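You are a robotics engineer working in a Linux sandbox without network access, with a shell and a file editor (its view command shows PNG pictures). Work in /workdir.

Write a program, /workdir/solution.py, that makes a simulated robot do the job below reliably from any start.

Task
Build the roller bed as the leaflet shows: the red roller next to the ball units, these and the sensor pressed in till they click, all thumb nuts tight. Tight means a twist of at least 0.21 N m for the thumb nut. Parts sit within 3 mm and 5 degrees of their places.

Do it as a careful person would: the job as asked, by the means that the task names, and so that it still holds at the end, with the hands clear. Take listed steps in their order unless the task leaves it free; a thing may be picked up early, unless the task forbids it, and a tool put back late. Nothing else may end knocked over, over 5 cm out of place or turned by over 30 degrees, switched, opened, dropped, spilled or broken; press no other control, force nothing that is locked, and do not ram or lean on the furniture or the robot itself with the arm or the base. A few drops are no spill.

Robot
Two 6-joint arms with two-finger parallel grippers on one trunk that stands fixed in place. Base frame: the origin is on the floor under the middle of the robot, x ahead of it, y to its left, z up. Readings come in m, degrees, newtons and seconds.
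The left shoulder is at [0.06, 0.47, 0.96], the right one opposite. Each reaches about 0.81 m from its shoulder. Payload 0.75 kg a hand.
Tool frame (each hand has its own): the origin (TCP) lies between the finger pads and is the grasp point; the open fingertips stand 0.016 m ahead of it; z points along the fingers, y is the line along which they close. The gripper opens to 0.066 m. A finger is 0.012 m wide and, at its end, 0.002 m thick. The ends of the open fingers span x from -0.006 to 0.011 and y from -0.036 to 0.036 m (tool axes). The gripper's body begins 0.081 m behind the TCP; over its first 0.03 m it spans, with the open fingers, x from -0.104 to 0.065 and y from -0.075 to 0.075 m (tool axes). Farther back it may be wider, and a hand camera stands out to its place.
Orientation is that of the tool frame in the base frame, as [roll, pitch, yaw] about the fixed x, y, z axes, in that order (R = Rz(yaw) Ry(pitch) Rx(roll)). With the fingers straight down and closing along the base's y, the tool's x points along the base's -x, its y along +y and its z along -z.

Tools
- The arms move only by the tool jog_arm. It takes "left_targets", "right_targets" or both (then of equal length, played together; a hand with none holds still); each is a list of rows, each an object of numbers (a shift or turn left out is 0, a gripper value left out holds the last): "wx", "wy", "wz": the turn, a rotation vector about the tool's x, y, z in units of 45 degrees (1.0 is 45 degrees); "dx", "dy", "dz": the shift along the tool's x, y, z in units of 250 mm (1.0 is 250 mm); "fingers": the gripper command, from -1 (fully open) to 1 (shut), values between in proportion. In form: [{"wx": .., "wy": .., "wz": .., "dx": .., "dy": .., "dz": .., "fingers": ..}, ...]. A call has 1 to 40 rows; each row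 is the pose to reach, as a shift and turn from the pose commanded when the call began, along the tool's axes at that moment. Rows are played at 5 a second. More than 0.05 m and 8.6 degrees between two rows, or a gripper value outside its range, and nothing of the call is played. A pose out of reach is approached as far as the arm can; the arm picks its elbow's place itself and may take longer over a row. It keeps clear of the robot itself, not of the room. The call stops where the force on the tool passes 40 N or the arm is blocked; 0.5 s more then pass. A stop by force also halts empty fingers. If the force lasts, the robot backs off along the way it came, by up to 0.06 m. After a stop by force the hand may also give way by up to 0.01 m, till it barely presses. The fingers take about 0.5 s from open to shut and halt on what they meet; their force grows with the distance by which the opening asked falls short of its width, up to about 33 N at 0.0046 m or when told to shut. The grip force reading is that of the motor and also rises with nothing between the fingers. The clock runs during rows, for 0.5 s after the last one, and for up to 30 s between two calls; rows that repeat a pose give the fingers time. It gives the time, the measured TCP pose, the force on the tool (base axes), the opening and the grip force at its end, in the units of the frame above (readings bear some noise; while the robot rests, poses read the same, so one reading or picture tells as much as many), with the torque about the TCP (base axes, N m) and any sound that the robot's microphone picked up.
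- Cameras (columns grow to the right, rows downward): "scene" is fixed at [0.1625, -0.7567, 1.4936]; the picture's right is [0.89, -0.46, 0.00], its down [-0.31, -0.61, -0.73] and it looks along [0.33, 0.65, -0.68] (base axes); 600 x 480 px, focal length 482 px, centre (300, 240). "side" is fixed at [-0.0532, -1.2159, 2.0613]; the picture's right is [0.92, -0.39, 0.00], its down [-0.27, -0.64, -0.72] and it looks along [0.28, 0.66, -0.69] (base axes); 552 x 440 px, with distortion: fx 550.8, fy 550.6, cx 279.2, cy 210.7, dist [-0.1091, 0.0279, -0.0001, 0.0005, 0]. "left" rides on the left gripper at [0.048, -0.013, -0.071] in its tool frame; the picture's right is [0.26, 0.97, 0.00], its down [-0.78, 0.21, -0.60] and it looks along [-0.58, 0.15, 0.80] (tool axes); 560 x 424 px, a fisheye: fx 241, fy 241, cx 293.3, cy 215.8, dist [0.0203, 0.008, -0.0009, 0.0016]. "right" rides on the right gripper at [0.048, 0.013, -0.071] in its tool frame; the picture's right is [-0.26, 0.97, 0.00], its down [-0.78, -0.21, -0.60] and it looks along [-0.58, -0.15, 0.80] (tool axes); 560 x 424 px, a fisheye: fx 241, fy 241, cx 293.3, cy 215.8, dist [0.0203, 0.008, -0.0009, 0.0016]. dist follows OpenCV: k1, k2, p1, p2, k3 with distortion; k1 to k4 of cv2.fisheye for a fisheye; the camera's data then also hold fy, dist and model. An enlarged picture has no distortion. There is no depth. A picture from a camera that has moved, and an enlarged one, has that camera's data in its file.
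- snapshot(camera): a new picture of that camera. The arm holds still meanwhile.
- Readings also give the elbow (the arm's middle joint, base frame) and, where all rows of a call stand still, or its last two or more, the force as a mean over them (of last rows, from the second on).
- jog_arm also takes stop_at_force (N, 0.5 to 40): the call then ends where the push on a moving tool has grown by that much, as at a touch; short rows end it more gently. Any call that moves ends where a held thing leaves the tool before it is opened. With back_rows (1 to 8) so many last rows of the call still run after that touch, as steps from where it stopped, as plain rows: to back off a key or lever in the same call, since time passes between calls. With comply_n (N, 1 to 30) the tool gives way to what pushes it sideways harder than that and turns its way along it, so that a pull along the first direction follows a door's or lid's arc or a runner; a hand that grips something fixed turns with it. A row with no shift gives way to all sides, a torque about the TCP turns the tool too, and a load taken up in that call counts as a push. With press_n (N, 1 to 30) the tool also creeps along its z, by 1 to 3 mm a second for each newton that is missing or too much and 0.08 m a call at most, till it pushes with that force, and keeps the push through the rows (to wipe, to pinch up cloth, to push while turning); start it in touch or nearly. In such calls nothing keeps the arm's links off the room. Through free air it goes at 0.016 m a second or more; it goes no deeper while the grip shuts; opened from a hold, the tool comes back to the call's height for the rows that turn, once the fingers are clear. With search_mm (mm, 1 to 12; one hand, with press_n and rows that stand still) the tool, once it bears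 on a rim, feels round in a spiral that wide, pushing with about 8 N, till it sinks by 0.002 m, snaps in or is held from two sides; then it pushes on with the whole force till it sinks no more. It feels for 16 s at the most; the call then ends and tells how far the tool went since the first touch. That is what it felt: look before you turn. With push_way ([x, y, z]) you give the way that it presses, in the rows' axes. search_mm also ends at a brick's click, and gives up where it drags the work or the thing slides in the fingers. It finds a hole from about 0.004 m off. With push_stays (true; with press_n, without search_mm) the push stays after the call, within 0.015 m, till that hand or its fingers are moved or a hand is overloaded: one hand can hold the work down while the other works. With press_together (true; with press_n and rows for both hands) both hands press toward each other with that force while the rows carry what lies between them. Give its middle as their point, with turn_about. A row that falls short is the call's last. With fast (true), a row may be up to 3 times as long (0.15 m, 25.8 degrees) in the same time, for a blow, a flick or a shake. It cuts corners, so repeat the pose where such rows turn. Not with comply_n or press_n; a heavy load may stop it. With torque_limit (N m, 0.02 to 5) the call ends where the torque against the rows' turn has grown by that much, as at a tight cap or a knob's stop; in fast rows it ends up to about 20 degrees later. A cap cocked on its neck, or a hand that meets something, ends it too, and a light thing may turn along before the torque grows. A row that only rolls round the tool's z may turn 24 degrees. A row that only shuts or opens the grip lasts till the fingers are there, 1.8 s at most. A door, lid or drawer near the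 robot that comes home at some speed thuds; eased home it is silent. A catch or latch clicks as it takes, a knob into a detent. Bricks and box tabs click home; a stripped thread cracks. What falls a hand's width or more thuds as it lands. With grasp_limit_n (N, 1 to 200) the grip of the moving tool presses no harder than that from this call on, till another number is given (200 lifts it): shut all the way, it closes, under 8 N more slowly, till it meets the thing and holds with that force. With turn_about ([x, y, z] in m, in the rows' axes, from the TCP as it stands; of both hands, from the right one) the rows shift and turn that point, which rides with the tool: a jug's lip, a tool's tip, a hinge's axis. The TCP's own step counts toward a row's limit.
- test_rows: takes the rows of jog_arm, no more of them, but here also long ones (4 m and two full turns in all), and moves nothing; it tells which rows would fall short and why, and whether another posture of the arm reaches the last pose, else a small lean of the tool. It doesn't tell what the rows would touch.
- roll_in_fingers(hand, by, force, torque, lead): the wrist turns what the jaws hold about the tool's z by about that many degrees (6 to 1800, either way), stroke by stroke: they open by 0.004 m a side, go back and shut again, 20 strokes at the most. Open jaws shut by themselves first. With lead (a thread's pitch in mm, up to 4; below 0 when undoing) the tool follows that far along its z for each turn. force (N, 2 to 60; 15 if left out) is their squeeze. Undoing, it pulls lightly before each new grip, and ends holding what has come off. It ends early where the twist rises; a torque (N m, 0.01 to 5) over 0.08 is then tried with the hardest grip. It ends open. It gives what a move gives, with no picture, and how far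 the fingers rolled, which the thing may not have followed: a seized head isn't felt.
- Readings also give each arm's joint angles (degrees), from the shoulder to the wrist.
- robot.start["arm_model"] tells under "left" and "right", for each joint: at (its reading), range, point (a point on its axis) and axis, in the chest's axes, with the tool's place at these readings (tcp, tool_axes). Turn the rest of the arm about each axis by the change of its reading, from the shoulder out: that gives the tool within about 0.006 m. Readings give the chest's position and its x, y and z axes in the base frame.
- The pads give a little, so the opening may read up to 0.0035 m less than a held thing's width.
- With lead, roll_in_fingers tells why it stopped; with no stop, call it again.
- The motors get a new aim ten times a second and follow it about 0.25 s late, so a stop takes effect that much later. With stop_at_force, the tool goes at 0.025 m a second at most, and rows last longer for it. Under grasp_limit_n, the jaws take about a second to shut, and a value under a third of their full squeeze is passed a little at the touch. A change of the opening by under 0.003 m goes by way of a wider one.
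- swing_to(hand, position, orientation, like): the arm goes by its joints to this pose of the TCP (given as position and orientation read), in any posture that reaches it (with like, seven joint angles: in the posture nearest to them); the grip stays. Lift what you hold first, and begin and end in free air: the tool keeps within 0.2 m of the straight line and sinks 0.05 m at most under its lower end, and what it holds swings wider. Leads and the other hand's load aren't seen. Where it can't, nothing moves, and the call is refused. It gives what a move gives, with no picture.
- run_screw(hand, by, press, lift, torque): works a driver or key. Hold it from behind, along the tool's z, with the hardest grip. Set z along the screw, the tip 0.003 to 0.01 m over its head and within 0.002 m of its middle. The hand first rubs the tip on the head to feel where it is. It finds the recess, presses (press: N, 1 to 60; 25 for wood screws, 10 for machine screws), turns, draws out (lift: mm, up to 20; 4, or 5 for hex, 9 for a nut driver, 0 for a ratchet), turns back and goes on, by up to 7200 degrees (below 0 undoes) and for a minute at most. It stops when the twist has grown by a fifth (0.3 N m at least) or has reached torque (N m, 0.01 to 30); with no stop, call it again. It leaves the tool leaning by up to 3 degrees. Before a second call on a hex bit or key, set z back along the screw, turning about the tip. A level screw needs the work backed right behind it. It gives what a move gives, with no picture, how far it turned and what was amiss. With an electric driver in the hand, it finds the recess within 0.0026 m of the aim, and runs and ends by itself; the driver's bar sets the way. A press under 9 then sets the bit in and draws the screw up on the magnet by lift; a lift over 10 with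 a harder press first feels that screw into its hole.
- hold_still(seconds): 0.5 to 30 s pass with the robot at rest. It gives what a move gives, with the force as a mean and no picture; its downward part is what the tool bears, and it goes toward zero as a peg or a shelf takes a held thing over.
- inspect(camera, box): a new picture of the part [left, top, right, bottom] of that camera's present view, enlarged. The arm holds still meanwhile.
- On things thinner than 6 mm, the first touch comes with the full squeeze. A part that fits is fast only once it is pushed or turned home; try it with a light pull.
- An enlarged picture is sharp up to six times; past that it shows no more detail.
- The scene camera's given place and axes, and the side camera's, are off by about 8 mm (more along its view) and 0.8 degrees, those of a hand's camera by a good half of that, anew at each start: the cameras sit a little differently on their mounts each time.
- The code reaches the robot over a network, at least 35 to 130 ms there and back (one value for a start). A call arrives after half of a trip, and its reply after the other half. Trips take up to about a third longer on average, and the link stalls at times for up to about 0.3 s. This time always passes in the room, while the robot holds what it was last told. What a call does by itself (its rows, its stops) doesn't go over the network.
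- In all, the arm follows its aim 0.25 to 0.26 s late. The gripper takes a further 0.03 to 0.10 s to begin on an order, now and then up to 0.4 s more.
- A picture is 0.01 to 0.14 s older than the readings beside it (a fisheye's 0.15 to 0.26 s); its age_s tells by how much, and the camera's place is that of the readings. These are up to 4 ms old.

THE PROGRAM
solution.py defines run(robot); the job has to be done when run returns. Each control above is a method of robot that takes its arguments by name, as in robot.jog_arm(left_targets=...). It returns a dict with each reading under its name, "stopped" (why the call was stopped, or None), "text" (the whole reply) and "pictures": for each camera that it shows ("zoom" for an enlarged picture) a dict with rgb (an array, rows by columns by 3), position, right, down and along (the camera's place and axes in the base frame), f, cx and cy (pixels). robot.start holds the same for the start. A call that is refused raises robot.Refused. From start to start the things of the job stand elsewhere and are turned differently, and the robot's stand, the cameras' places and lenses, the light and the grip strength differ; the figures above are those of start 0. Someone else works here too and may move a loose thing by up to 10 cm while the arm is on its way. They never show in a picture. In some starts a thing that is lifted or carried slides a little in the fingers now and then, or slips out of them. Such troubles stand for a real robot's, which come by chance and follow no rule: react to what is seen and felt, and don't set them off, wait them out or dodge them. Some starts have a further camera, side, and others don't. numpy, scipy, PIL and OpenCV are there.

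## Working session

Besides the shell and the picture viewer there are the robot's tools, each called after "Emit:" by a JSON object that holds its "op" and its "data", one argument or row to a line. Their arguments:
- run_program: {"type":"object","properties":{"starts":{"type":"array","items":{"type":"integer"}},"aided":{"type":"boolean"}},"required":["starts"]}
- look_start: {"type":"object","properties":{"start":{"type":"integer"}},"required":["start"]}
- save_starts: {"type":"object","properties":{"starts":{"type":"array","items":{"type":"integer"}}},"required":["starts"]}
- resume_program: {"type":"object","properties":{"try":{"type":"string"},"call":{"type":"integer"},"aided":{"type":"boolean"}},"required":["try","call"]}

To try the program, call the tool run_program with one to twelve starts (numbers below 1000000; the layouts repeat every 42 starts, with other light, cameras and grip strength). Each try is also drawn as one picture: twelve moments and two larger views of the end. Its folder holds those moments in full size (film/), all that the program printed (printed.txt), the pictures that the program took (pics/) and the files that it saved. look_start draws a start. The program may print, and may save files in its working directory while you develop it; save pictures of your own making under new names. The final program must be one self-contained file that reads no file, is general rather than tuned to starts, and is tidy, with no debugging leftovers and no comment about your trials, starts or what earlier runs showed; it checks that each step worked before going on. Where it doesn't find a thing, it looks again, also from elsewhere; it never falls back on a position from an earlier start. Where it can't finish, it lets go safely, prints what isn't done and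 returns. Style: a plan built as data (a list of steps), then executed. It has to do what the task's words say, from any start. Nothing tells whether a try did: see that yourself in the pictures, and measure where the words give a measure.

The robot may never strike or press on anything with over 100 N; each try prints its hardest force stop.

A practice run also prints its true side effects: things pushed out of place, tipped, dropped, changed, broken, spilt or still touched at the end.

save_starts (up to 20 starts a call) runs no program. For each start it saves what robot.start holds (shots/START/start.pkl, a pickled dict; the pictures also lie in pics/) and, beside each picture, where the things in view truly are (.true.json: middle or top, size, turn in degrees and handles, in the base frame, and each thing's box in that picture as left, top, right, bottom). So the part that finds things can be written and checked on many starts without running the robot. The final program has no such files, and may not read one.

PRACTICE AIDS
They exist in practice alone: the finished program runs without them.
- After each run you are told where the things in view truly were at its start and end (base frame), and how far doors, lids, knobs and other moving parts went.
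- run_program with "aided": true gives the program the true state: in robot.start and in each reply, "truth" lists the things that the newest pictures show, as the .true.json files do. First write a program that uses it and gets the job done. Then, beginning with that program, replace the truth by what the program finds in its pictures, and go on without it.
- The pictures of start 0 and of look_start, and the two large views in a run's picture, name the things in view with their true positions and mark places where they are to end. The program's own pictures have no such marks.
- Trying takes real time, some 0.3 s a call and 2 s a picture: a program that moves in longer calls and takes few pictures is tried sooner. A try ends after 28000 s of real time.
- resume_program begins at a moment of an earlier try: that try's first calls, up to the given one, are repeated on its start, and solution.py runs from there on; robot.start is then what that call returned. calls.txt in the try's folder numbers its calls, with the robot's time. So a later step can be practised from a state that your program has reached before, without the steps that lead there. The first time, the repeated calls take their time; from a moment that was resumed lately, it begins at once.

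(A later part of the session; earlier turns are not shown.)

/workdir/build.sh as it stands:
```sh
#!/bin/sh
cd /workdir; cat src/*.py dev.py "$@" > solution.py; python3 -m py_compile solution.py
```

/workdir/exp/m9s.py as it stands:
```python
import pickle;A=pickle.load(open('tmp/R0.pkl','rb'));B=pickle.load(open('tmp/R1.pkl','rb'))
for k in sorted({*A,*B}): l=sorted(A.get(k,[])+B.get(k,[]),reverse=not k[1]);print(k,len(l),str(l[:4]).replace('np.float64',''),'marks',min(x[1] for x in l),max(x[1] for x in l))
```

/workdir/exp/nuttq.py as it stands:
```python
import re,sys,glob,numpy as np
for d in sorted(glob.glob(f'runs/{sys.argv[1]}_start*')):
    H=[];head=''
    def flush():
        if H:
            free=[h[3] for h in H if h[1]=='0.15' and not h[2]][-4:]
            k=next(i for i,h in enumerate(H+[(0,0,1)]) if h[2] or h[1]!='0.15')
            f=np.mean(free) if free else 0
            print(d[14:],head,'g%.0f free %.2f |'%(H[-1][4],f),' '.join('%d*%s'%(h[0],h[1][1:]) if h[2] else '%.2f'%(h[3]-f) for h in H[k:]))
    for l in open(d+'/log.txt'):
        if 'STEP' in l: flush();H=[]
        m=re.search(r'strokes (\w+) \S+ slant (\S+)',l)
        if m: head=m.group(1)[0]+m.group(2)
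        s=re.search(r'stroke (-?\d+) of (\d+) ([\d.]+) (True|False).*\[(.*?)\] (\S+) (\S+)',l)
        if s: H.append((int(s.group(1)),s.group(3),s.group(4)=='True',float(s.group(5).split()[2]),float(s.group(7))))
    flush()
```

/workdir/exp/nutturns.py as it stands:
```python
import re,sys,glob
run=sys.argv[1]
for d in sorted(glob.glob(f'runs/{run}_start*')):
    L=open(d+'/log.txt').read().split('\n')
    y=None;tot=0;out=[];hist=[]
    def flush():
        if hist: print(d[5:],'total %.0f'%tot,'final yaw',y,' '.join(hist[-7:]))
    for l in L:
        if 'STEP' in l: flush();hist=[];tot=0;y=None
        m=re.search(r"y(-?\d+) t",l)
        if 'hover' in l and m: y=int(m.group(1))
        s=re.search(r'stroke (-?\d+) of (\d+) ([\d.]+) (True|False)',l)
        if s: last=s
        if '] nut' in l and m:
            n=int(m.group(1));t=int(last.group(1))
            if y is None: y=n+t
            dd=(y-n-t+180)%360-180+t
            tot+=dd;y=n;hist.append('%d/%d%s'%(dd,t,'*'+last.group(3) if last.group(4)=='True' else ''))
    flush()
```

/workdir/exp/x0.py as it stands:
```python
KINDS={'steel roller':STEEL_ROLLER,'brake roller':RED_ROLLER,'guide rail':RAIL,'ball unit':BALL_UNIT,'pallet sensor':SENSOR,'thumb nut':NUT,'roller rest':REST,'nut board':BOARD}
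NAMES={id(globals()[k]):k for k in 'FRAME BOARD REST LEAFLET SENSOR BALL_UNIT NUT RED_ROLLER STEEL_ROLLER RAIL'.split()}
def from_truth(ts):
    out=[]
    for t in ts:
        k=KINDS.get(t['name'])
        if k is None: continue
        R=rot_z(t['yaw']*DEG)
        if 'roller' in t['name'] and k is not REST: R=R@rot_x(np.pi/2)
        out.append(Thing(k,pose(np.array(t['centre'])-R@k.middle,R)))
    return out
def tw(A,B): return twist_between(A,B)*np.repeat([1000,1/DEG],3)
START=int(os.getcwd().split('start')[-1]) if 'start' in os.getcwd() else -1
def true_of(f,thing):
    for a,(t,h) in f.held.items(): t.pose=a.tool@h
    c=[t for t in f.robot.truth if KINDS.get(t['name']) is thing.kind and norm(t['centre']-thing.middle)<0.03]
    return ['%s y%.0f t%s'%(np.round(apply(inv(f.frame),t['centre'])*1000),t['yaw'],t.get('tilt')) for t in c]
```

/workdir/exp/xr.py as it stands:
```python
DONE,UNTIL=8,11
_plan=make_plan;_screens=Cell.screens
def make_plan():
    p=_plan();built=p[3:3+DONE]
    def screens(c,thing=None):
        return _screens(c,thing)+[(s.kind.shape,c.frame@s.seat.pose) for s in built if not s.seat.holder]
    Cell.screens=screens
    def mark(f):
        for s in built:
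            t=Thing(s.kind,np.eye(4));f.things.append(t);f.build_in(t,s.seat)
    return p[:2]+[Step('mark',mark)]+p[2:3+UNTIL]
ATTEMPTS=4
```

```bash
cd /workdir && ./build.sh exp/x0.py exp/xr.py
```

```text
(no output)
```

Emit:
{"op": "resume_program", "data": {
  "try": "025_start69",
  "call": 467,
  "aided": true
}}

```text
start 69: the program ran to its end; ended at 2271 s after 922 calls; force stops 0; side effects: none; picture: runs/027_start69/film.png
truly, at the start (base frame, m): steel roller middle [0.594, 0.463, 0.756], turned -149.0 degrees; steel roller middle [0.553, 0.299, 0.761], turned -86.0 degrees; steel roller middle [0.559, 0.199, 0.761], turned -86.0 degrees; steel roller middle [0.562, 0.149, 0.761], turned -86.0 degrees; brake roller middle [0.556, 0.249, 0.761], turned -86.0 degrees; guide rail middle [0.444, -0.076, 0.747], turned -90.0 degrees; guide rail middle [0.498, -0.058, 0.747], turned -88.0 degrees; ball unit middle [0.659, -0.31, 0.76], turned -76.0 degrees; ball unit middle [0.562, -0.562, 0.755], turned -21.0 degrees; pallet sensor middle [0.673, -0.369, 0.758], turned -76.0 degrees; thumb nut middle [0.53, -0.274, 0.754], turned 1.0 degrees; thumb nut middle [0.606, -0.42, 0.764], turned -161.0 degrees; thumb nut middle [0.469, -0.46, 0.749], turned 49.0 degrees; thumb nut middle [0.625, -0.486, 0.764], turned 23.0 degrees
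truly, at the end (base frame, m): steel roller middle [0.625, 0.044, 0.778], turned -90.0 degrees; steel roller middle [0.626, -0.007, 0.778], turned -90.0 degrees; steel roller middle [0.625, -0.06, 0.778], turned -90.0 degrees; steel roller middle [0.626, -0.112, 0.778], turned -90.0 degrees; brake roller middle [0.624, -0.164, 0.778], turned -90.0 degrees; guide rail middle [0.697, -0.08, 0.792], turned -90.0 degrees; guide rail middle [0.553, -0.08, 0.792], turned -90.0 degrees; ball unit middle [0.661, -0.22, 0.779], turned -69.0 degrees; ball unit middle [0.589, -0.22, 0.779], turned 10.0 degrees; pallet sensor middle [0.625, -0.22, 0.777], turned -61.0 degrees; thumb nut middle [0.697, 0.07, 0.807], turned 93.0 degrees; thumb nut middle [0.606, -0.42, 0.764], turned -161.0 degrees; thumb nut middle [0.469, -0.46, 0.749], turned 49.0 degrees; thumb nut middle [0.625, -0.487, 0.764], turned 23.0 degrees
The roller bed is built.
```

```bash
cd /workdir; ./lg 027 69 | sed -n '/STEP put on the far/,$p' | grep -v -E "sight|study|close|STOPPED.*torque|STOPPED.*twist" | sed -E "s/np.float64//g; s/'//g" | awk '/rail grip left/{l=$0;next} /rail grip right/{r=$0;next} /at grip/&&l{print l;print r;l=""} {print}' | cut -c1-150 | head -70
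```

```text
[81 1029 32] STEP put on the far guide rail
[84 1056 39] stopovers [inf inf 12.59 7.48 5.21] [0 55.06 71.5 72.08 82.48] -0.01
[84 1056 42] rail grip left {x: 155, l: 45, f: 180, s: 8, c: 0, h: 0} 5.3
[84 1056 42] rail grip right {x: 155, l: 20, f: 0, s: 0, c: 0, h: 0} 2.2
[90 1079 43] at grip [0.19 -0.49 0.82] [0.35 0.33 0.87]
[91 1081 43] shut [20.299999999999997, 19.4]
[94 1084 43] in hand left guide rail 0.95 n 131 [5.64 -0.36 -0.4 0.36 0.63 2.34]
[95 1084 43] in hand right guide rail 0.97 n 209 [-0.83 0.01 0.37 0.63 0.24 0.21]
[104 1107 49] stopovers [inf 13.13 8.62 6.48 6.03] [0 55.09 71.55 72.13 82.55] 0.048
[104 1107 49] rail grip left {x: 156, l: 25, f: 0, s: 0, c: 35, h: 0} 7.6
[104 1107 49] rail grip right {x: 155, l: 40, f: 180, s: 15, c: 0, h: 0} 5.5
[110 1129 50] at grip [0.65 -0.35 -0.07] [0.58 0.67 0.18]
[111 1130 50] shut [23.599999999999998, 21.9]
[114 1134 50] in hand left guide rail 0.92 n 183 [-0.36 -0.07 2.23 -0.43 -0.2 -0.2]
[115 1134 50] in hand right guide rail 0.90 n 89 [8.39 0.21 2.18 0.79 0.04 -3.24]
[124 1157 66] stopovers [90.44 46.64 45.74 46.87 84.31] [0 55.09 71.56 72.14 82.56] 0.07200000000000001
[124 1157 66] rail grip left {x: 156, l: 25, f: 180, s: 0, c: 43, h: 0} 41.6
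[124 1157 68] rail grip right {x: 155, l: 50, f: 180, s: 20, c: 0, h: 2.6} 48.8
[133 1195 68] at grip [-0.27 0.21 -0.48] [-0.46 0.17 0.4]
[134 1196 68] shut [23.2, 22.2]
[137 1200 68] in hand left guide rail 1.00 n 106 [-1.9 2.25 2.06 0.44 0.09 -0.53]
[138 1200 68] in hand right guide rail 0.97 n 97 [9.66 2.73 3.47 0.75 0.19 -3.35]
[143 1205 69] in hand left guide rail 0.99 n 108 [-1.91 0 -1.18 0.1 0.46 -0.95]
[145 1205 69] in hand right guide rail 0.95 n 106 [-5.38 0.86 -0.61 -0.17 0.01 2.06]
[159 1225 69] hover [0.07 -0.65 -0.73] [0.45 0.34 1.32] [[-0 72 82] y-90 t4]
[160 1228 69] lowered [-0.61 -0.51 -24.6] [-0.57 0.38 -16.9] [1.6 -0.6 -1.3] [10.8 1.7 -0.6]
[161 1229 69] pushed [0.79 -0.16 -20.83] [-0.37 1.25 -15.99] [-0.8 1.2 -1.5] [-9.8 0.7 0.3]
[164 1234 69] hover [0.18 0.35 -2.75] [-0.79 1.43 -0.61] [[1 73 71] y-90 t5]
[165 1236 69] lowered [-0.3 0.24 -12.52] [-1.03 1.5 -5.52] [-11.2 6.1 1.6] [7.8 0.8 -1]
[166 1238 69] pushed [0.05 0.24 -8.56] [-1.09 1.76 -3.6] [-2.8 1.5 2.4] [9.1 1.6 -0.2]
[167 1240 69] down [-0.56 0.48 -8.19] [-1.43 1.74 -1.02] [-8.8 6.7 8.3] [-2.3 0.2 2.5]
[173 1256 70] seated? guide rail 0.97 [-0.28 -1.57 2.68] 0.9
[176 1259 70] seated? guide rail 0.96 [0.89 -1.3 1.94] 0.6
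[176 1259 70] STEP put on the near guide rail
[179 1262 71] stopovers [4.41] [0] -0.07200000000000001
[179 1262 71] rail grip left {x: 155, l: 25, f: 0, s: 0, c: 0, h: 0} 2.5
[179 1262 72] rail grip right {x: 125, l: 10, f: 0, s: 0, c: 0, h: 0} 1.9
[188 1281 72] at grip [0.52 -0.09 0.44] [0.13 0.5 0.84]
[189 1283 72] shut [19.4, 19.2]
[192 1286 73] in hand left guide rail 0.92 n 106 [-0.05 -1.26 -0.4 0.08 -0.2 0.14]
[193 1286 73] in hand right guide rail 0.98 n 127 [-0.23 1.4 0.26 0.63 0.19 -0.04]
[198 1292 73] in hand left guide rail 0.85 n 105 [-0.42 -0.05 -1.24 0.46 -0.05 -0.16]
[200 1292 73] in hand right guide rail 0.93 n 129 [-0.05 0.05 -0.43 -0.12 -0.02 0.03]
[214 1312 73] hover [-0.12 -0.1 -0.48] [-0.03 -0.15 -0.85] [[1 -70 84] y-90 t1]
[215 1315 74] lowered [0.58 0.1 -18.82] [-0.55 0.65 -19.93] [-5.4 2.6 -1.3] [-2.2 -0.6 -0.3]
[218 1319 74] hover [-0.27 -0.1 -0.6] [-0.64 0.93 -1.47] [[2 -70 70] y-90 t1]
[219 1321 74] lowered [-0.43 -0.36 -7.49] [-1.05 -0.17 -14.08] [4.2 -2.3 -1.1] [-7.7 -4.3 5.5]
[220 1323 74] pushed [0.54 -0.59 -2.6] [-0.91 -0.61 -13.55] [-4.6 2.7 -2.4] [-10.7 -5.1 7.5]
[223 1328 74] hover [-0.12 -0.96 0.75] [[0 -71 63] y-90 t3]
[225 1337 74] rubbed [0.54 -0.59 -2.6] [0.66 -0.17 -11.09] [-4.6 2.7 -2.4] [-1.4 1.4 -1.2]
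[226 1339 74] lowered [-0.19 -1 -3.19] [-0.6 -0.79 -8.8] [-3.2 2.7 -3.2] [-6.4 -3 0.3]
[227 1340 74] down [-0.17 -0.04 -0.64] [0.34 0.2 0.1] [5.5 -3.4 0.7] [-0.6 0.5 -1.3]
[233 1353 74] seated? guide rail 0.96 [0.23 -0.4 2.12] 0.7
[233 1353 74] STEP tighten the far left thumb nut
[238 1362 86] leg thumb nut right 100 cost 0.7+0.5 then 7.0 [-71.24 -185.1 14.15] [-1 -0 0]
[245 1383 86] at grip [-0.61 0.49 0.18]
[246 1384 86] shut [26.2]
[249 1388 86] in hand right thumb nut 0.85 n 142 [-0.19 -0.12 0.1 -0.63 0.15 -0.01]
[251 1393 86] in hand right thumb nut 0.83 n 141 [0.01 -0.01 0.02 -0.14 0.1 -0.01]
[252 1396 86] set down [0.11 -1.22 -0.63] [-4.9 -7 0.8]
[260 1416 90] leg thumb nut left 55 cost 1.4+3.3 then 0.0 [-150 72 65] [0 0 1]
[265 1429 90] at grip [0.31 0.02 0.31]
[266 1430 90] shut [26.8]
[269 1434 90] in hand left thumb nut 0.75 n 116 [-0.08 0.04 0.18 0.11 -0.56 -0.16]
[273 1444 91] in hand left thumb nut 0.75 n 116 [-0.07 -0.04 -0.02 -0.01 0.05 -1.22]
[276 1449 91] hover [-0.17 0.26 -0.31] [[-149 73 84] y123 t0]
[277 1451 91] lowered [-2.09 1.78 -6.67] [9 -7.9 1.2]
[278 1453 91] pushed [-1.64 1.46 -6.69] [9.7 -7.1 3.2]
[281 1454 91] in hand left thumb nut 0.74 n 113 [0.66 -0.32 -0.01 -1.35 -2.94 -0.84]
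[283 1458 91] hover [0.28 -0.07 -0.31] [[-148 74 84] y122 t1]
```

```bash
cd /workdir && ls && wc -l src/* && cat build.sh && cat exp/x0.py && python3 exp/nuttq.py 027 | head -30; python3 exp/nutturns.py 027 | head -20
```

```text
__pycache__
build.sh
dev.py
exp
lg
lib.py
ml
mock.py
mont.py
pics
py
rng
runs
sc.py
shots
show.py
solution.py
src
start0
tab.py
tmp
   106 src/a_base.py
   334 src/b_vision.py
   316 src/c_arm.py
   193 src/d_shapes.py
    90 src/e_calib.py
   195 src/f_cell.py
   427 src/g_sight.py
   235 src/h_plan.py
   512 src/i_skills.py
    64 src/j_main.py
  2472 total
#!/bin/sh
cd /workdir; cat src/*.py dev.py "$@" > solution.py; python3 -m py_compile solution.py
KINDS={'steel roller':STEEL_ROLLER,'brake roller':RED_ROLLER,'guide rail':RAIL,'ball unit':BALL_UNIT,'pallet sensor':SENSOR,'thumb nut':NUT,'roller rest':REST,'nut board':BOARD}
NAMES={id(globals()[k]):k for k in 'FRAME BOARD REST LEAFLET SENSOR BALL_UNIT NUT RED_ROLLER STEEL_ROLLER RAIL'.split()}
def from_truth(ts):
    out=[]
    for t in ts:
        k=KINDS.get(t['name'])
        if k is None: continue
        R=rot_z(t['yaw']*DEG)
        if 'roller' in t['name'] and k is not REST: R=R@rot_x(np.pi/2)
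        out.append(Thing(k,pose(np.array(t['centre'])-R@k.middle,R)))
    return out
def tw(A,B): return twist_between(A,B)*np.repeat([1000,1/DEG],3)
START=int(os.getcwd().split('start')[-1]) if 'start' in os.getcwd() else -1
def true_of(f,thing):
    for a,(t,h) in f.held.items(): t.pose=a.tool@h
    c=[t for t in f.robot.truth if KINDS.get(t['name']) is thing.kind and norm(t['centre']-thing.middle)<0.03]
    return ['%s y%.0f t%s'%(np.round(apply(inv(f.frame),t['centre'])*1000),t['yaw'],t.get('tilt')) for t in c]
69 l54 g33 free 0.12 | 17*.15 -0.00 -0.18 0.07 2*.25 2*.25
027_start69 total 2189 final yaw 93 24/24 19/17*0.15 8/22 1/22 1/22 0/2*0.25 0/2*0.25
```

```bash
cd /workdir && cat src/a_base.py src/b_vision.py
```

```text
"""Builds the roller bed: sensor, ball units, rollers, guide rails, thumb nuts."""
import collections
import contextlib
import copy
import functools
import itertools

import cv2
import numpy as np
from scipy.spatial.transform import Rotation

MM = 0.001
DEG = np.pi / 180
UP = np.array([0.0, 0.0, 1.0])
HANDS = ("left", "right")
BENCH = 0.74


# ---------------------------------------------------------------- geometry

def unit(v):
    return v / (np.linalg.norm(v, axis=-1, keepdims=True) + 1e-12)


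def norm(v):
    return float(np.linalg.norm(v))


def level(v):
    return unit(np.array([v[0], v[1], 0.0]))


def heading(v):
    return float(np.arctan2(v[1], v[0]))


def wrap(angle, period=2 * np.pi):
    return (angle + period / 2) % period - period / 2


def rot_x(a):
    c, s = np.cos(a), np.sin(a)
    return np.array([[1.0, 0, 0], [0, c, -s], [0, s, c]])


def rot_y(a):
    c, s = np.cos(a), np.sin(a)
    return np.array([[c, 0, s], [0, 1.0, 0], [-s, 0, c]])


def rot_z(a):
    c, s = np.cos(a), np.sin(a)
    return np.array([[c, -s, 0], [s, c, 0], [0, 0, 1.0]])


def rot(vector):
    return cv2.Rodrigues(np.asarray(vector, float))[0]


def rotvec(matrix):
    return Rotation.from_matrix(matrix[:3, :3]).as_rotvec()


def rot_between(a, b):
    axis = np.cross(a, b)
    return rot(unit(axis) * np.arctan2(norm(axis), a @ b))


def pose(position=(0, 0, 0), turn=None):
    T = np.eye(4)
    T[:3, 3] = position
    if turn is not None:
        T[:3, :3] = turn
    return T


def inv(T):
    return pose(-T[:3, :3].T @ T[:3, 3], T[:3, :3].T)


def apply(T, points):
    return np.asarray(points, float) @ T[:3, :3].T + T[:3, 3]


def shifted(T, by):
    return pose(T[:3, 3] + by, T[:3, :3])


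def nudged(T, twist):
    """T shifted by twist[:3] and turned about its own origin by twist[3:]."""
    return pose(T[:3, 3] + twist[:3], rot(twist[3:]) @ T[:3, :3])


def twist_between(A, B):
    return np.r_[B[:3, 3] - A[:3, 3], rotvec(B[:3, :3] @ A[:3, :3].T)]


def turned_about(T, point, turn):
    return pose(point + turn @ (T[:3, 3] - point), turn @ T[:3, :3])


def axes_from(z, y):
    x = unit(np.cross(y, z))
    return np.column_stack([x, np.cross(unit(z), x), unit(z)])


# ---------------------------------------------------------------- pictures

GREY, GREEN, BLUE, RED, YELLOW = range(5)
CHANNELS = np.array([[0.58, 0.58, 0.58], [-1.4, 2.8, -1.4], [1.2, 0.0, -1.2]])


class View:
    """A picture, its lens and the camera's pose (x right, y down, z along)."""

    def __init__(self, picture):
        self.rgb = np.ascontiguousarray(picture["rgb"], dtype=np.uint8)
        self.focal = np.array([picture["f"], picture.get("fy", picture["f"])], float)
        self.centre = np.array([picture["cx"], picture["cy"]], float) - 0.5
        self.model = picture.get("model")
        self.dist = picture.get("dist")
        axes = np.column_stack([picture[k] for k in ("right", "down", "along")])
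        self.pose = pose(picture["position"], Rotation.from_matrix(axes).as_matrix())
        self.usable = np.ones(self.rgb.shape[:2], np.uint8)
        if self.model == "fisheye":
            self.usable[:] = 0
            cv2.circle(self.usable, tuple(int(c) for c in self.centre), int(1.12 * self.focal[0]), 1, -1)
        self._images, self._reduced = {}, {}

    @property
    def position(self):
        return self.pose[:3, 3]

    def at_scale(self, point, scale):
        """The same view with fewer, quieter pixels: about so many for each mm at that point."""
        own = self.focal[0] * MM / max((point - self.position) @ self.pose[:3, 2], 0.03)
        if self.model == "fisheye":
            own = self.focal[0] * MM / norm(point - self.position)
        times = round(2 * own / scale) / 2
        if times <= 1:
            return self
        if times not in self._reduced:
            small = self._reduced[times] = copy.copy(self)
            size = tuple(int(n / times) for n in self.usable.shape[::-1])
            small.rgb = cv2.resize(self.rgb, size, interpolation=cv2.INTER_AREA)
            small.usable = cv2.resize(self.usable, size, interpolation=cv2.INTER_NEAREST)
            ratio = np.divide(size, self.usable.shape[::-1])
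            small.focal, small.centre = self.focal * ratio, (self.centre + 0.5) * ratio - 0.5
            small._images, small._reduced = {}, {}
        return self._reduced[times]

    def paint(self, image, points, value):
        """Fills in the outline of a convex body."""
        outline = np.round(8 * np.clip(self.project(points), -3000, 3000)).astype(np.int32)
        cv2.fillConvexPoly(image, cv2.convexHull(outline), value, shift=3)

    def blank(self, points):
        """Rules out what lies behind a convex body."""
        self.paint(self.usable, points, 0)
        self._reduced = {}

    def _bent(self, r):
        if self.model == "fisheye":
            a = np.arctan(r)
            return a * np.polyval([*self.dist[::-1], 1.0], a * a)
        if self.model:
            r2 = np.minimum(r * r, 1.0)
            return r * (1 + self.dist[0] * r2 + self.dist[1] * r2 * r2)
        return r

    def project(self, points):
        local = (np.asarray(points) - self.position) @ self.pose[:3, :3]
        flat = local[..., :2] / np.maximum(local[..., 2:], 1e-3)
        if self.model:
            r = np.linalg.norm(flat, axis=-1, keepdims=True) + 1e-9
            flat = flat * self._bent(r) / r
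        return flat * self.focal + self.centre

    def rays(self, pixels):
        flat = (np.asarray(pixels, float) - self.centre) / self.focal
        seen = np.linalg.norm(flat, axis=-1, keepdims=True) + 1e-9
        table = np.tan(np.linspace(0, 1.45, 600))
        flat = flat * np.interp(seen, self._bent(table), table) / seen
        return unit(np.concatenate([flat, np.ones_like(seen)], -1)) @ self.pose[:3, :3].T

    def on_plane(self, pixels, height):
        rays = self.rays(pixels)
        return self.position + rays * (height - self.position[2]) / np.minimum(rays[..., 2:], -1e-3)

    def shows(self, pixels, border=3):
        h, w = self.usable.shape
        u, v = np.round(pixels[..., 0]).astype(int), np.round(pixels[..., 1]).astype(int)
        inside = (u >= border) & (v >= border) & (u < w - border) & (v < h - border)
        return inside & (self.usable[np.clip(v, 0, h - 1), np.clip(u, 0, w - 1)] > 0)

    @property
    def tints(self):
        """For each pixel, which of the colours that tell the things apart it has."""
        if "tints" not in self._images:
            light = np.log(cv2.GaussianBlur(self.rgb, (0, 0), 0.8).astype(np.float32) + 8)
            r, b = light[..., 0] - light[..., 1], light[..., 2] - light[..., 1]
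            self._images["tints"] = np.select([b > 0.22, b < -0.8, r > 0.5, (r + b < -0.2) & (np.abs(b + 0.2) < 0.22)],
                                              [BLUE, YELLOW, RED, GREEN], GREY).astype(np.uint8)
        return self._images["tints"]

    def smooth(self, sigma):
        """The picture blurred, on a scale that makes shade and light count alike and brings out faint tints."""
        if sigma not in self._images:
            mixed = cv2.transform(20 * np.sqrt(self.rgb.astype(np.float32) + 15), CHANNELS)
            self._images[sigma] = cv2.GaussianBlur(mixed, (0, 0), sigma)
        return self._images[sigma]

    def steps_across(self, pixels, normals, offsets, sigma=0.8):
        """Strength of the colour step at these offsets along each normal, averaged along the edge."""
        image = self.smooth(sigma)
        along = normals[:, ::-1] * [1.5 * sigma, -1.5 * sigma]
        line = pixels[:, None] + normals[:, None] * np.r_[offsets[0] - 1, offsets, offsets[-1] + 1][:, None]
        colour = sum(sample(image, line + k * along[:, None]) for k in (-1, 0, 1)) / 3
        return np.linalg.norm(colour[:, 2:] - colour[:, :-2], axis=-1)


def sample(image, pixels, how=cv2.INTER_LINEAR):
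    pixels = pixels.astype(np.float32)
    return cv2.remap(image, pixels[..., 0], pixels[..., 1], how, borderMode=cv2.BORDER_REPLICATE)


def box_points(xs, ys, zs, spacing=14):
    """Points on the faces of a box given in mm."""
    axes = [np.linspace(a, b, 2 + int(abs(b - a) / spacing)) for a, b in (xs, ys, zs)]
    points = np.stack(np.meshgrid(*axes), -1).reshape(-1, 3)
    return points[((points == points.min(0)) | (points == points.max(0))).any(1)] * MM


class Shape:
    """Edges of a part, and the boxes and upright cylinders that can hide edges."""

    def __init__(self, spacing):
        self.spacing = spacing * MM
        self.points, self.tangents = np.zeros((0, 3)), np.zeros((0, 3))
        self.boxes, self.cylinders, self.barrels, self.balls = [], [], [], []

    def _add(self, points, tangents):
        self.points = np.vstack([self.points, points])
        self.tangents = np.vstack([self.tangents, unit(tangents)])

    def _fractions(self, length, least=1):
        n = max(least, int(round(length / self.spacing)))
        return (np.arange(n)[:, None] + 0.5) / n

    def lines(self, *corners):
        corners = np.array(corners, float) * MM
        for a, b in zip(corners, corners[1:]):
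            points = a + (b - a) * self._fractions(norm(b - a))
            self._add(points, np.tile(b - a, (len(points), 1)))

    def circle(self, r, z, x=0, y=0):
        a = 2 * np.pi * self._fractions(2 * np.pi * r * MM, 16)[:, 0]
        self._add(np.c_[x + r * np.cos(a), y + r * np.sin(a), z + 0 * a] * MM, np.c_[-np.sin(a), np.cos(a), 0 * a])

    def box(self, xs, ys, zs):
        self.boxes.append(np.sort(np.array([xs, ys, zs], float), axis=1).T * MM)

    def rectangle(self, xs, ys, z):
        self.lines(*[(xs[i], ys[j], z) for i, j in ((0, 0), (1, 0), (1, 1), (0, 1), (0, 0))])

    def rounded(self, half_x, half_y, r, z):
        corners = [(np.sign(np.cos(middle)) * (half_x - r) + r * np.cos(a),
                    np.sign(np.sin(middle)) * (half_y - r) + r * np.sin(a), z)
                   for middle in np.arange(45, 360, 90) * DEG for a in middle + np.linspace(-45, 45, 4) * DEG]
        self.lines(*corners, corners[0])

    def cylinder(self, r, z0, z1, x=0, y=0, outline=True):
        self.cylinders.append(np.array([x, y, r, z0, z1]) * MM)
        if outline:
            self.barrels.append(self.cylinders[-1])

    def edges(self, eye):
        """Points and tangents of the fixed edges and of the outlines seen from eye."""
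        points, tangents = [self.points], [self.tangents]
        for x, y, r, z0, z1 in self.barrels:
            away = np.hypot(eye[0] - x, eye[1] - y)
            if away > 1.5 * r:
                z = z0 + (z1 - z0) * self._fractions(z1 - z0, 4)[:, 0]
                for side in (-1, 1):
                    a = heading(eye[:2] - (x, y)) + side * np.arccos(r / away)
                    points.append(np.c_[0 * z + x + r * np.cos(a), 0 * z + y + r * np.sin(a), z])
                    tangents.append(np.tile(UP, (len(z), 1)))
        for z, r in self.balls:
            sight = eye - z * UP
            a = np.linspace(0, 2 * np.pi, 24, endpoint=False)
            ring = np.c_[np.cos(a), np.sin(a), 0 * a] @ rot_between(UP, unit(sight)).T
            k = r / norm(sight)
            points.append(z * UP + r * (k * unit(sight) + np.sqrt(1 - k * k) * ring))
            tangents.append(np.cross(unit(sight), ring))
        return np.vstack(points), np.vstack(tangents)

    def hides(self, points, eye, grow=-0.3 * MM):
        """Which of the points have a solid between them and the eye."""
        way = eye - points
        way[np.abs(way) < 1e-9] = 1e-9
        hidden = np.zeros(len(points), bool)
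        for low, high in self.boxes:
            a, b = (low - grow - points) / way, (high + grow - points) / way
            hidden |= np.maximum(np.minimum(a, b).max(1), 0) < np.minimum(np.maximum(a, b).min(1), 1)
        for x, y, r, z0, z1 in self.cylinders:
            flat = points[:, :2] - (x, y)
            square = (way[:, :2] ** 2).sum(1)
            mid = -(flat * way[:, :2]).sum(1) / square
            half = np.sqrt(np.maximum(mid ** 2 - ((flat ** 2).sum(1) - (r + grow) ** 2) / square, 0))
            a, b = (z0 - grow - points[:, 2]) / way[:, 2], (z1 + grow - points[:, 2]) / way[:, 2]
            enter = np.maximum(np.maximum(np.minimum(a, b), mid - half), 0)
            hidden |= enter < np.minimum(np.minimum(np.maximum(a, b), mid + half), 1)
        return hidden

    def solids(self):
        """For each solid, points spread over its surface."""
        points = [box_points(*(np.transpose(box) / MM)) for box in self.boxes]
        for x, y, r, z0, z1 in self.cylinders:
            points.append(np.array([(x + r * np.cos(a), y + r * np.sin(a), z) for a in np.arange(16) * np.pi / 8
                                    for z in np.linspace(z0, z1, 2 + int((z1 - z0) / 0.015))]))
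        return points

    def distance(self, points):
        """Distance of the points from the solids, negative inside."""
        best = np.full(len(points), np.inf)
        gaps = [np.maximum(low - points, points - high) for low, high in self.boxes]
        gaps += [np.c_[np.hypot(points[:, 0] - x, points[:, 1] - y) - r,
                       np.maximum(z0 - points[:, 2], points[:, 2] - z1)] for x, y, r, z0, z1 in self.cylinders]
        for gap in gaps:
            best = np.minimum(best, np.linalg.norm(np.maximum(gap, 0), axis=1) + np.minimum(gap.max(1), 0))
        return best


def visible_edges(view, shape, T, others=()):
    """The edge points of a shape at pose T that the view shows: own, pixel and pixel normal."""
    eye = apply(inv(T), view.position)
    own, tangents = shape.edges(eye)
    points = apply(T, own)
    pixels = view.project(points)
    keep = np.flatnonzero(view.shows(pixels))
    keep = keep[~shape.hides(own[keep], eye)]
    for other, place in others:
        back = inv(place)
        keep = keep[~other.hides(apply(back, points[keep]), apply(back, view.position), 0.0)]
    sight = unit(points[keep] - view.position)
    tangents = tangents[keep] @ T[:3, :3].T
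    along = unit(view.project(points[keep] + 1e-4 * tangents) - pixels[keep])
    across = np.abs((sight * tangents).sum(1)) < 0.97
    return own[keep][across], pixels[keep][across], (along[:, ::-1] * [1, -1])[across]


def edge_score(views, shape, T, others=(), reach=1):
    """How well the pictures bear out the shape's edges (0 to 1), and how many points were tried."""
    marks = []
    for view in views:
        _, pixels, normals = visible_edges(view, shape, T, others)
        if len(pixels):
            across = view.steps_across(pixels, normals, np.arange(-reach - 1, reach + 2))
            peaks = across[:, 1:-1] * (across[:, 1:-1] >= np.maximum(across[:, 2:], across[:, :-2]))
            along = view.steps_across(pixels, normals[:, ::-1] * [1, -1], np.zeros(1))[:, 0]
            marks.append(np.clip((peaks.max(1) - 1.5 * along - 3) / 9, 0, 1))
    marks = np.concatenate(marks) if marks else np.zeros(0)
    return (float(marks.mean()) if len(marks) else 0.0), len(marks)


class Fit:
    """A pose found from edges; information is the inverse covariance of its twist."""

    def __init__(self, T, information, score, count):
        self.pose, self.information, self.score, self.count = T, information, score, count


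def fit_edges(views, shape, guess, spread, reaches=(8, 5, 3, 2), others=(), start=None):
    """Draws the shape's edges onto colour steps. spread: the guess's six sigmas or its covariance."""
    spread = np.asarray(spread, float)
    prior = np.diag(spread ** -2) if spread.ndim == 1 else np.linalg.inv(spread)
    T, information = guess if start is None else start, np.zeros((6, 6))
    for reach in reaches:
        rows, places, strengths = [], [], []
        offsets = np.arange(-reach - 1, reach + 2)
        for view in views:
            own, pixels, normals = visible_edges(view, shape, T, others)
            if not len(own):
                continue
            g = view.steps_across(pixels, normals, offsets)
            before, here, after = g[:, :-2], g[:, 1:-1], g[:, 2:]
            peak = (here >= before) & (here > after)
            places.append(offsets[1:-1] + peak * 0.5 * (after - before) / np.maximum(2 * here - before - after, 1e-3))
            strengths.append(peak * np.clip(here - 3, 0, None) / (here + 12))
            points = apply(T, own)
            slope = np.stack([((view.project(points + 1e-5 * e) - pixels) * normals).sum(1) / 1e-5
                              for e in np.eye(3)], 1)
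            rows.append(np.c_[slope, np.cross(points - T[:3, 3], slope)])
        if not rows:
            break
        J, places, strengths = np.vstack(rows), np.vstack(places), np.vstack(strengths)
        step, drift = np.zeros(6), twist_between(guess, T)
        noise = 0.5 * (1 + len(J) / 60)
        for sigma in np.maximum(np.array([0.7, 0.55, 0.4, 0.3, 0.25]) * reach, 0.7):
            weight = strengths * np.exp(-0.5 * ((places - (J @ step)[:, None]) / sigma) ** 2)
            total = weight.sum(1)
            aim = (weight * places).sum(1) / (total + 1e-9)
            trust = total / (total + 0.25) / noise
            information = (J.T * trust) @ J
            step = np.linalg.solve(information + prior, (J.T * trust) @ aim - prior @ drift)
        T = nudged(T, step)
    return Fit(T, information, *edge_score(views, shape, T, others))


def search_edges(view, shape, poses, shifts, blur=2.5):
    """For each pose, the shift at which most of its edges meet edges of like direction; best first."""
    image = view.smooth(0.8)
    gx, gy = cv2.Sobel(image, cv2.CV_32F, 1, 0) / 4, cv2.Sobel(image, cv2.CV_32F, 0, 1) / 4
    xx, xy, yy = (gx * gx).sum(2), (gx * gy).sum(2), (gy * gy).sum(2)
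    strength = np.log(np.sqrt(xx + yy) + 4)
    strength = np.clip((strength - cv2.GaussianBlur(strength, (0, 0), 2) - 0.08) / 0.25, 0, 1) * view.usable
    angle = 0.5 * np.arctan2(2 * xy, xx - yy)
    maps = np.array([cv2.GaussianBlur(strength * np.square(np.square(np.square(np.cos(angle - a)))), (0, 0), blur)
                     for a in np.float32(np.arange(8) * np.pi / 8)])
    maps = np.pad((maps - 0.5 * np.roll(maps, 4, 0))[:, 1:-1, 1:-1], ((0, 0), (1, 1), (1, 1)))
    found = []
    for T in poses:
        eye = apply(inv(T), view.position)
        own, tangents = shape.edges(eye)
        keep = np.flatnonzero(~shape.hides(own, eye))
        keep = keep[::1 + len(keep) // 300]
        points = apply(T, own[keep])
        along = view.project(points + 1e-4 * tangents[keep] @ T[:3, :3].T) - view.project(points)
        kind = np.round(np.arctan2(-along[:, 0], along[:, 1]) / np.pi * 8).astype(int) % 8
        pixels = np.clip(np.round(view.project(points + shifts[:, None])), 0, np.array(maps.shape[:0:-1]) - 1)
        marks = maps[kind, pixels[..., 1].astype(int), pixels[..., 0].astype(int)].mean(1)
        found.append((marks.max(), shifted(T, shifts[marks.argmax()])))
    return [T for _, T in sorted(found, key=lambda item: -item[0])]


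def grid(half_x, half_y, step):
    return np.array([(x, y, 0) for x in np.arange(-half_x, half_x + 1e-9, step)
                     for y in np.arange(-half_y, half_y + 1e-9, step)])
```

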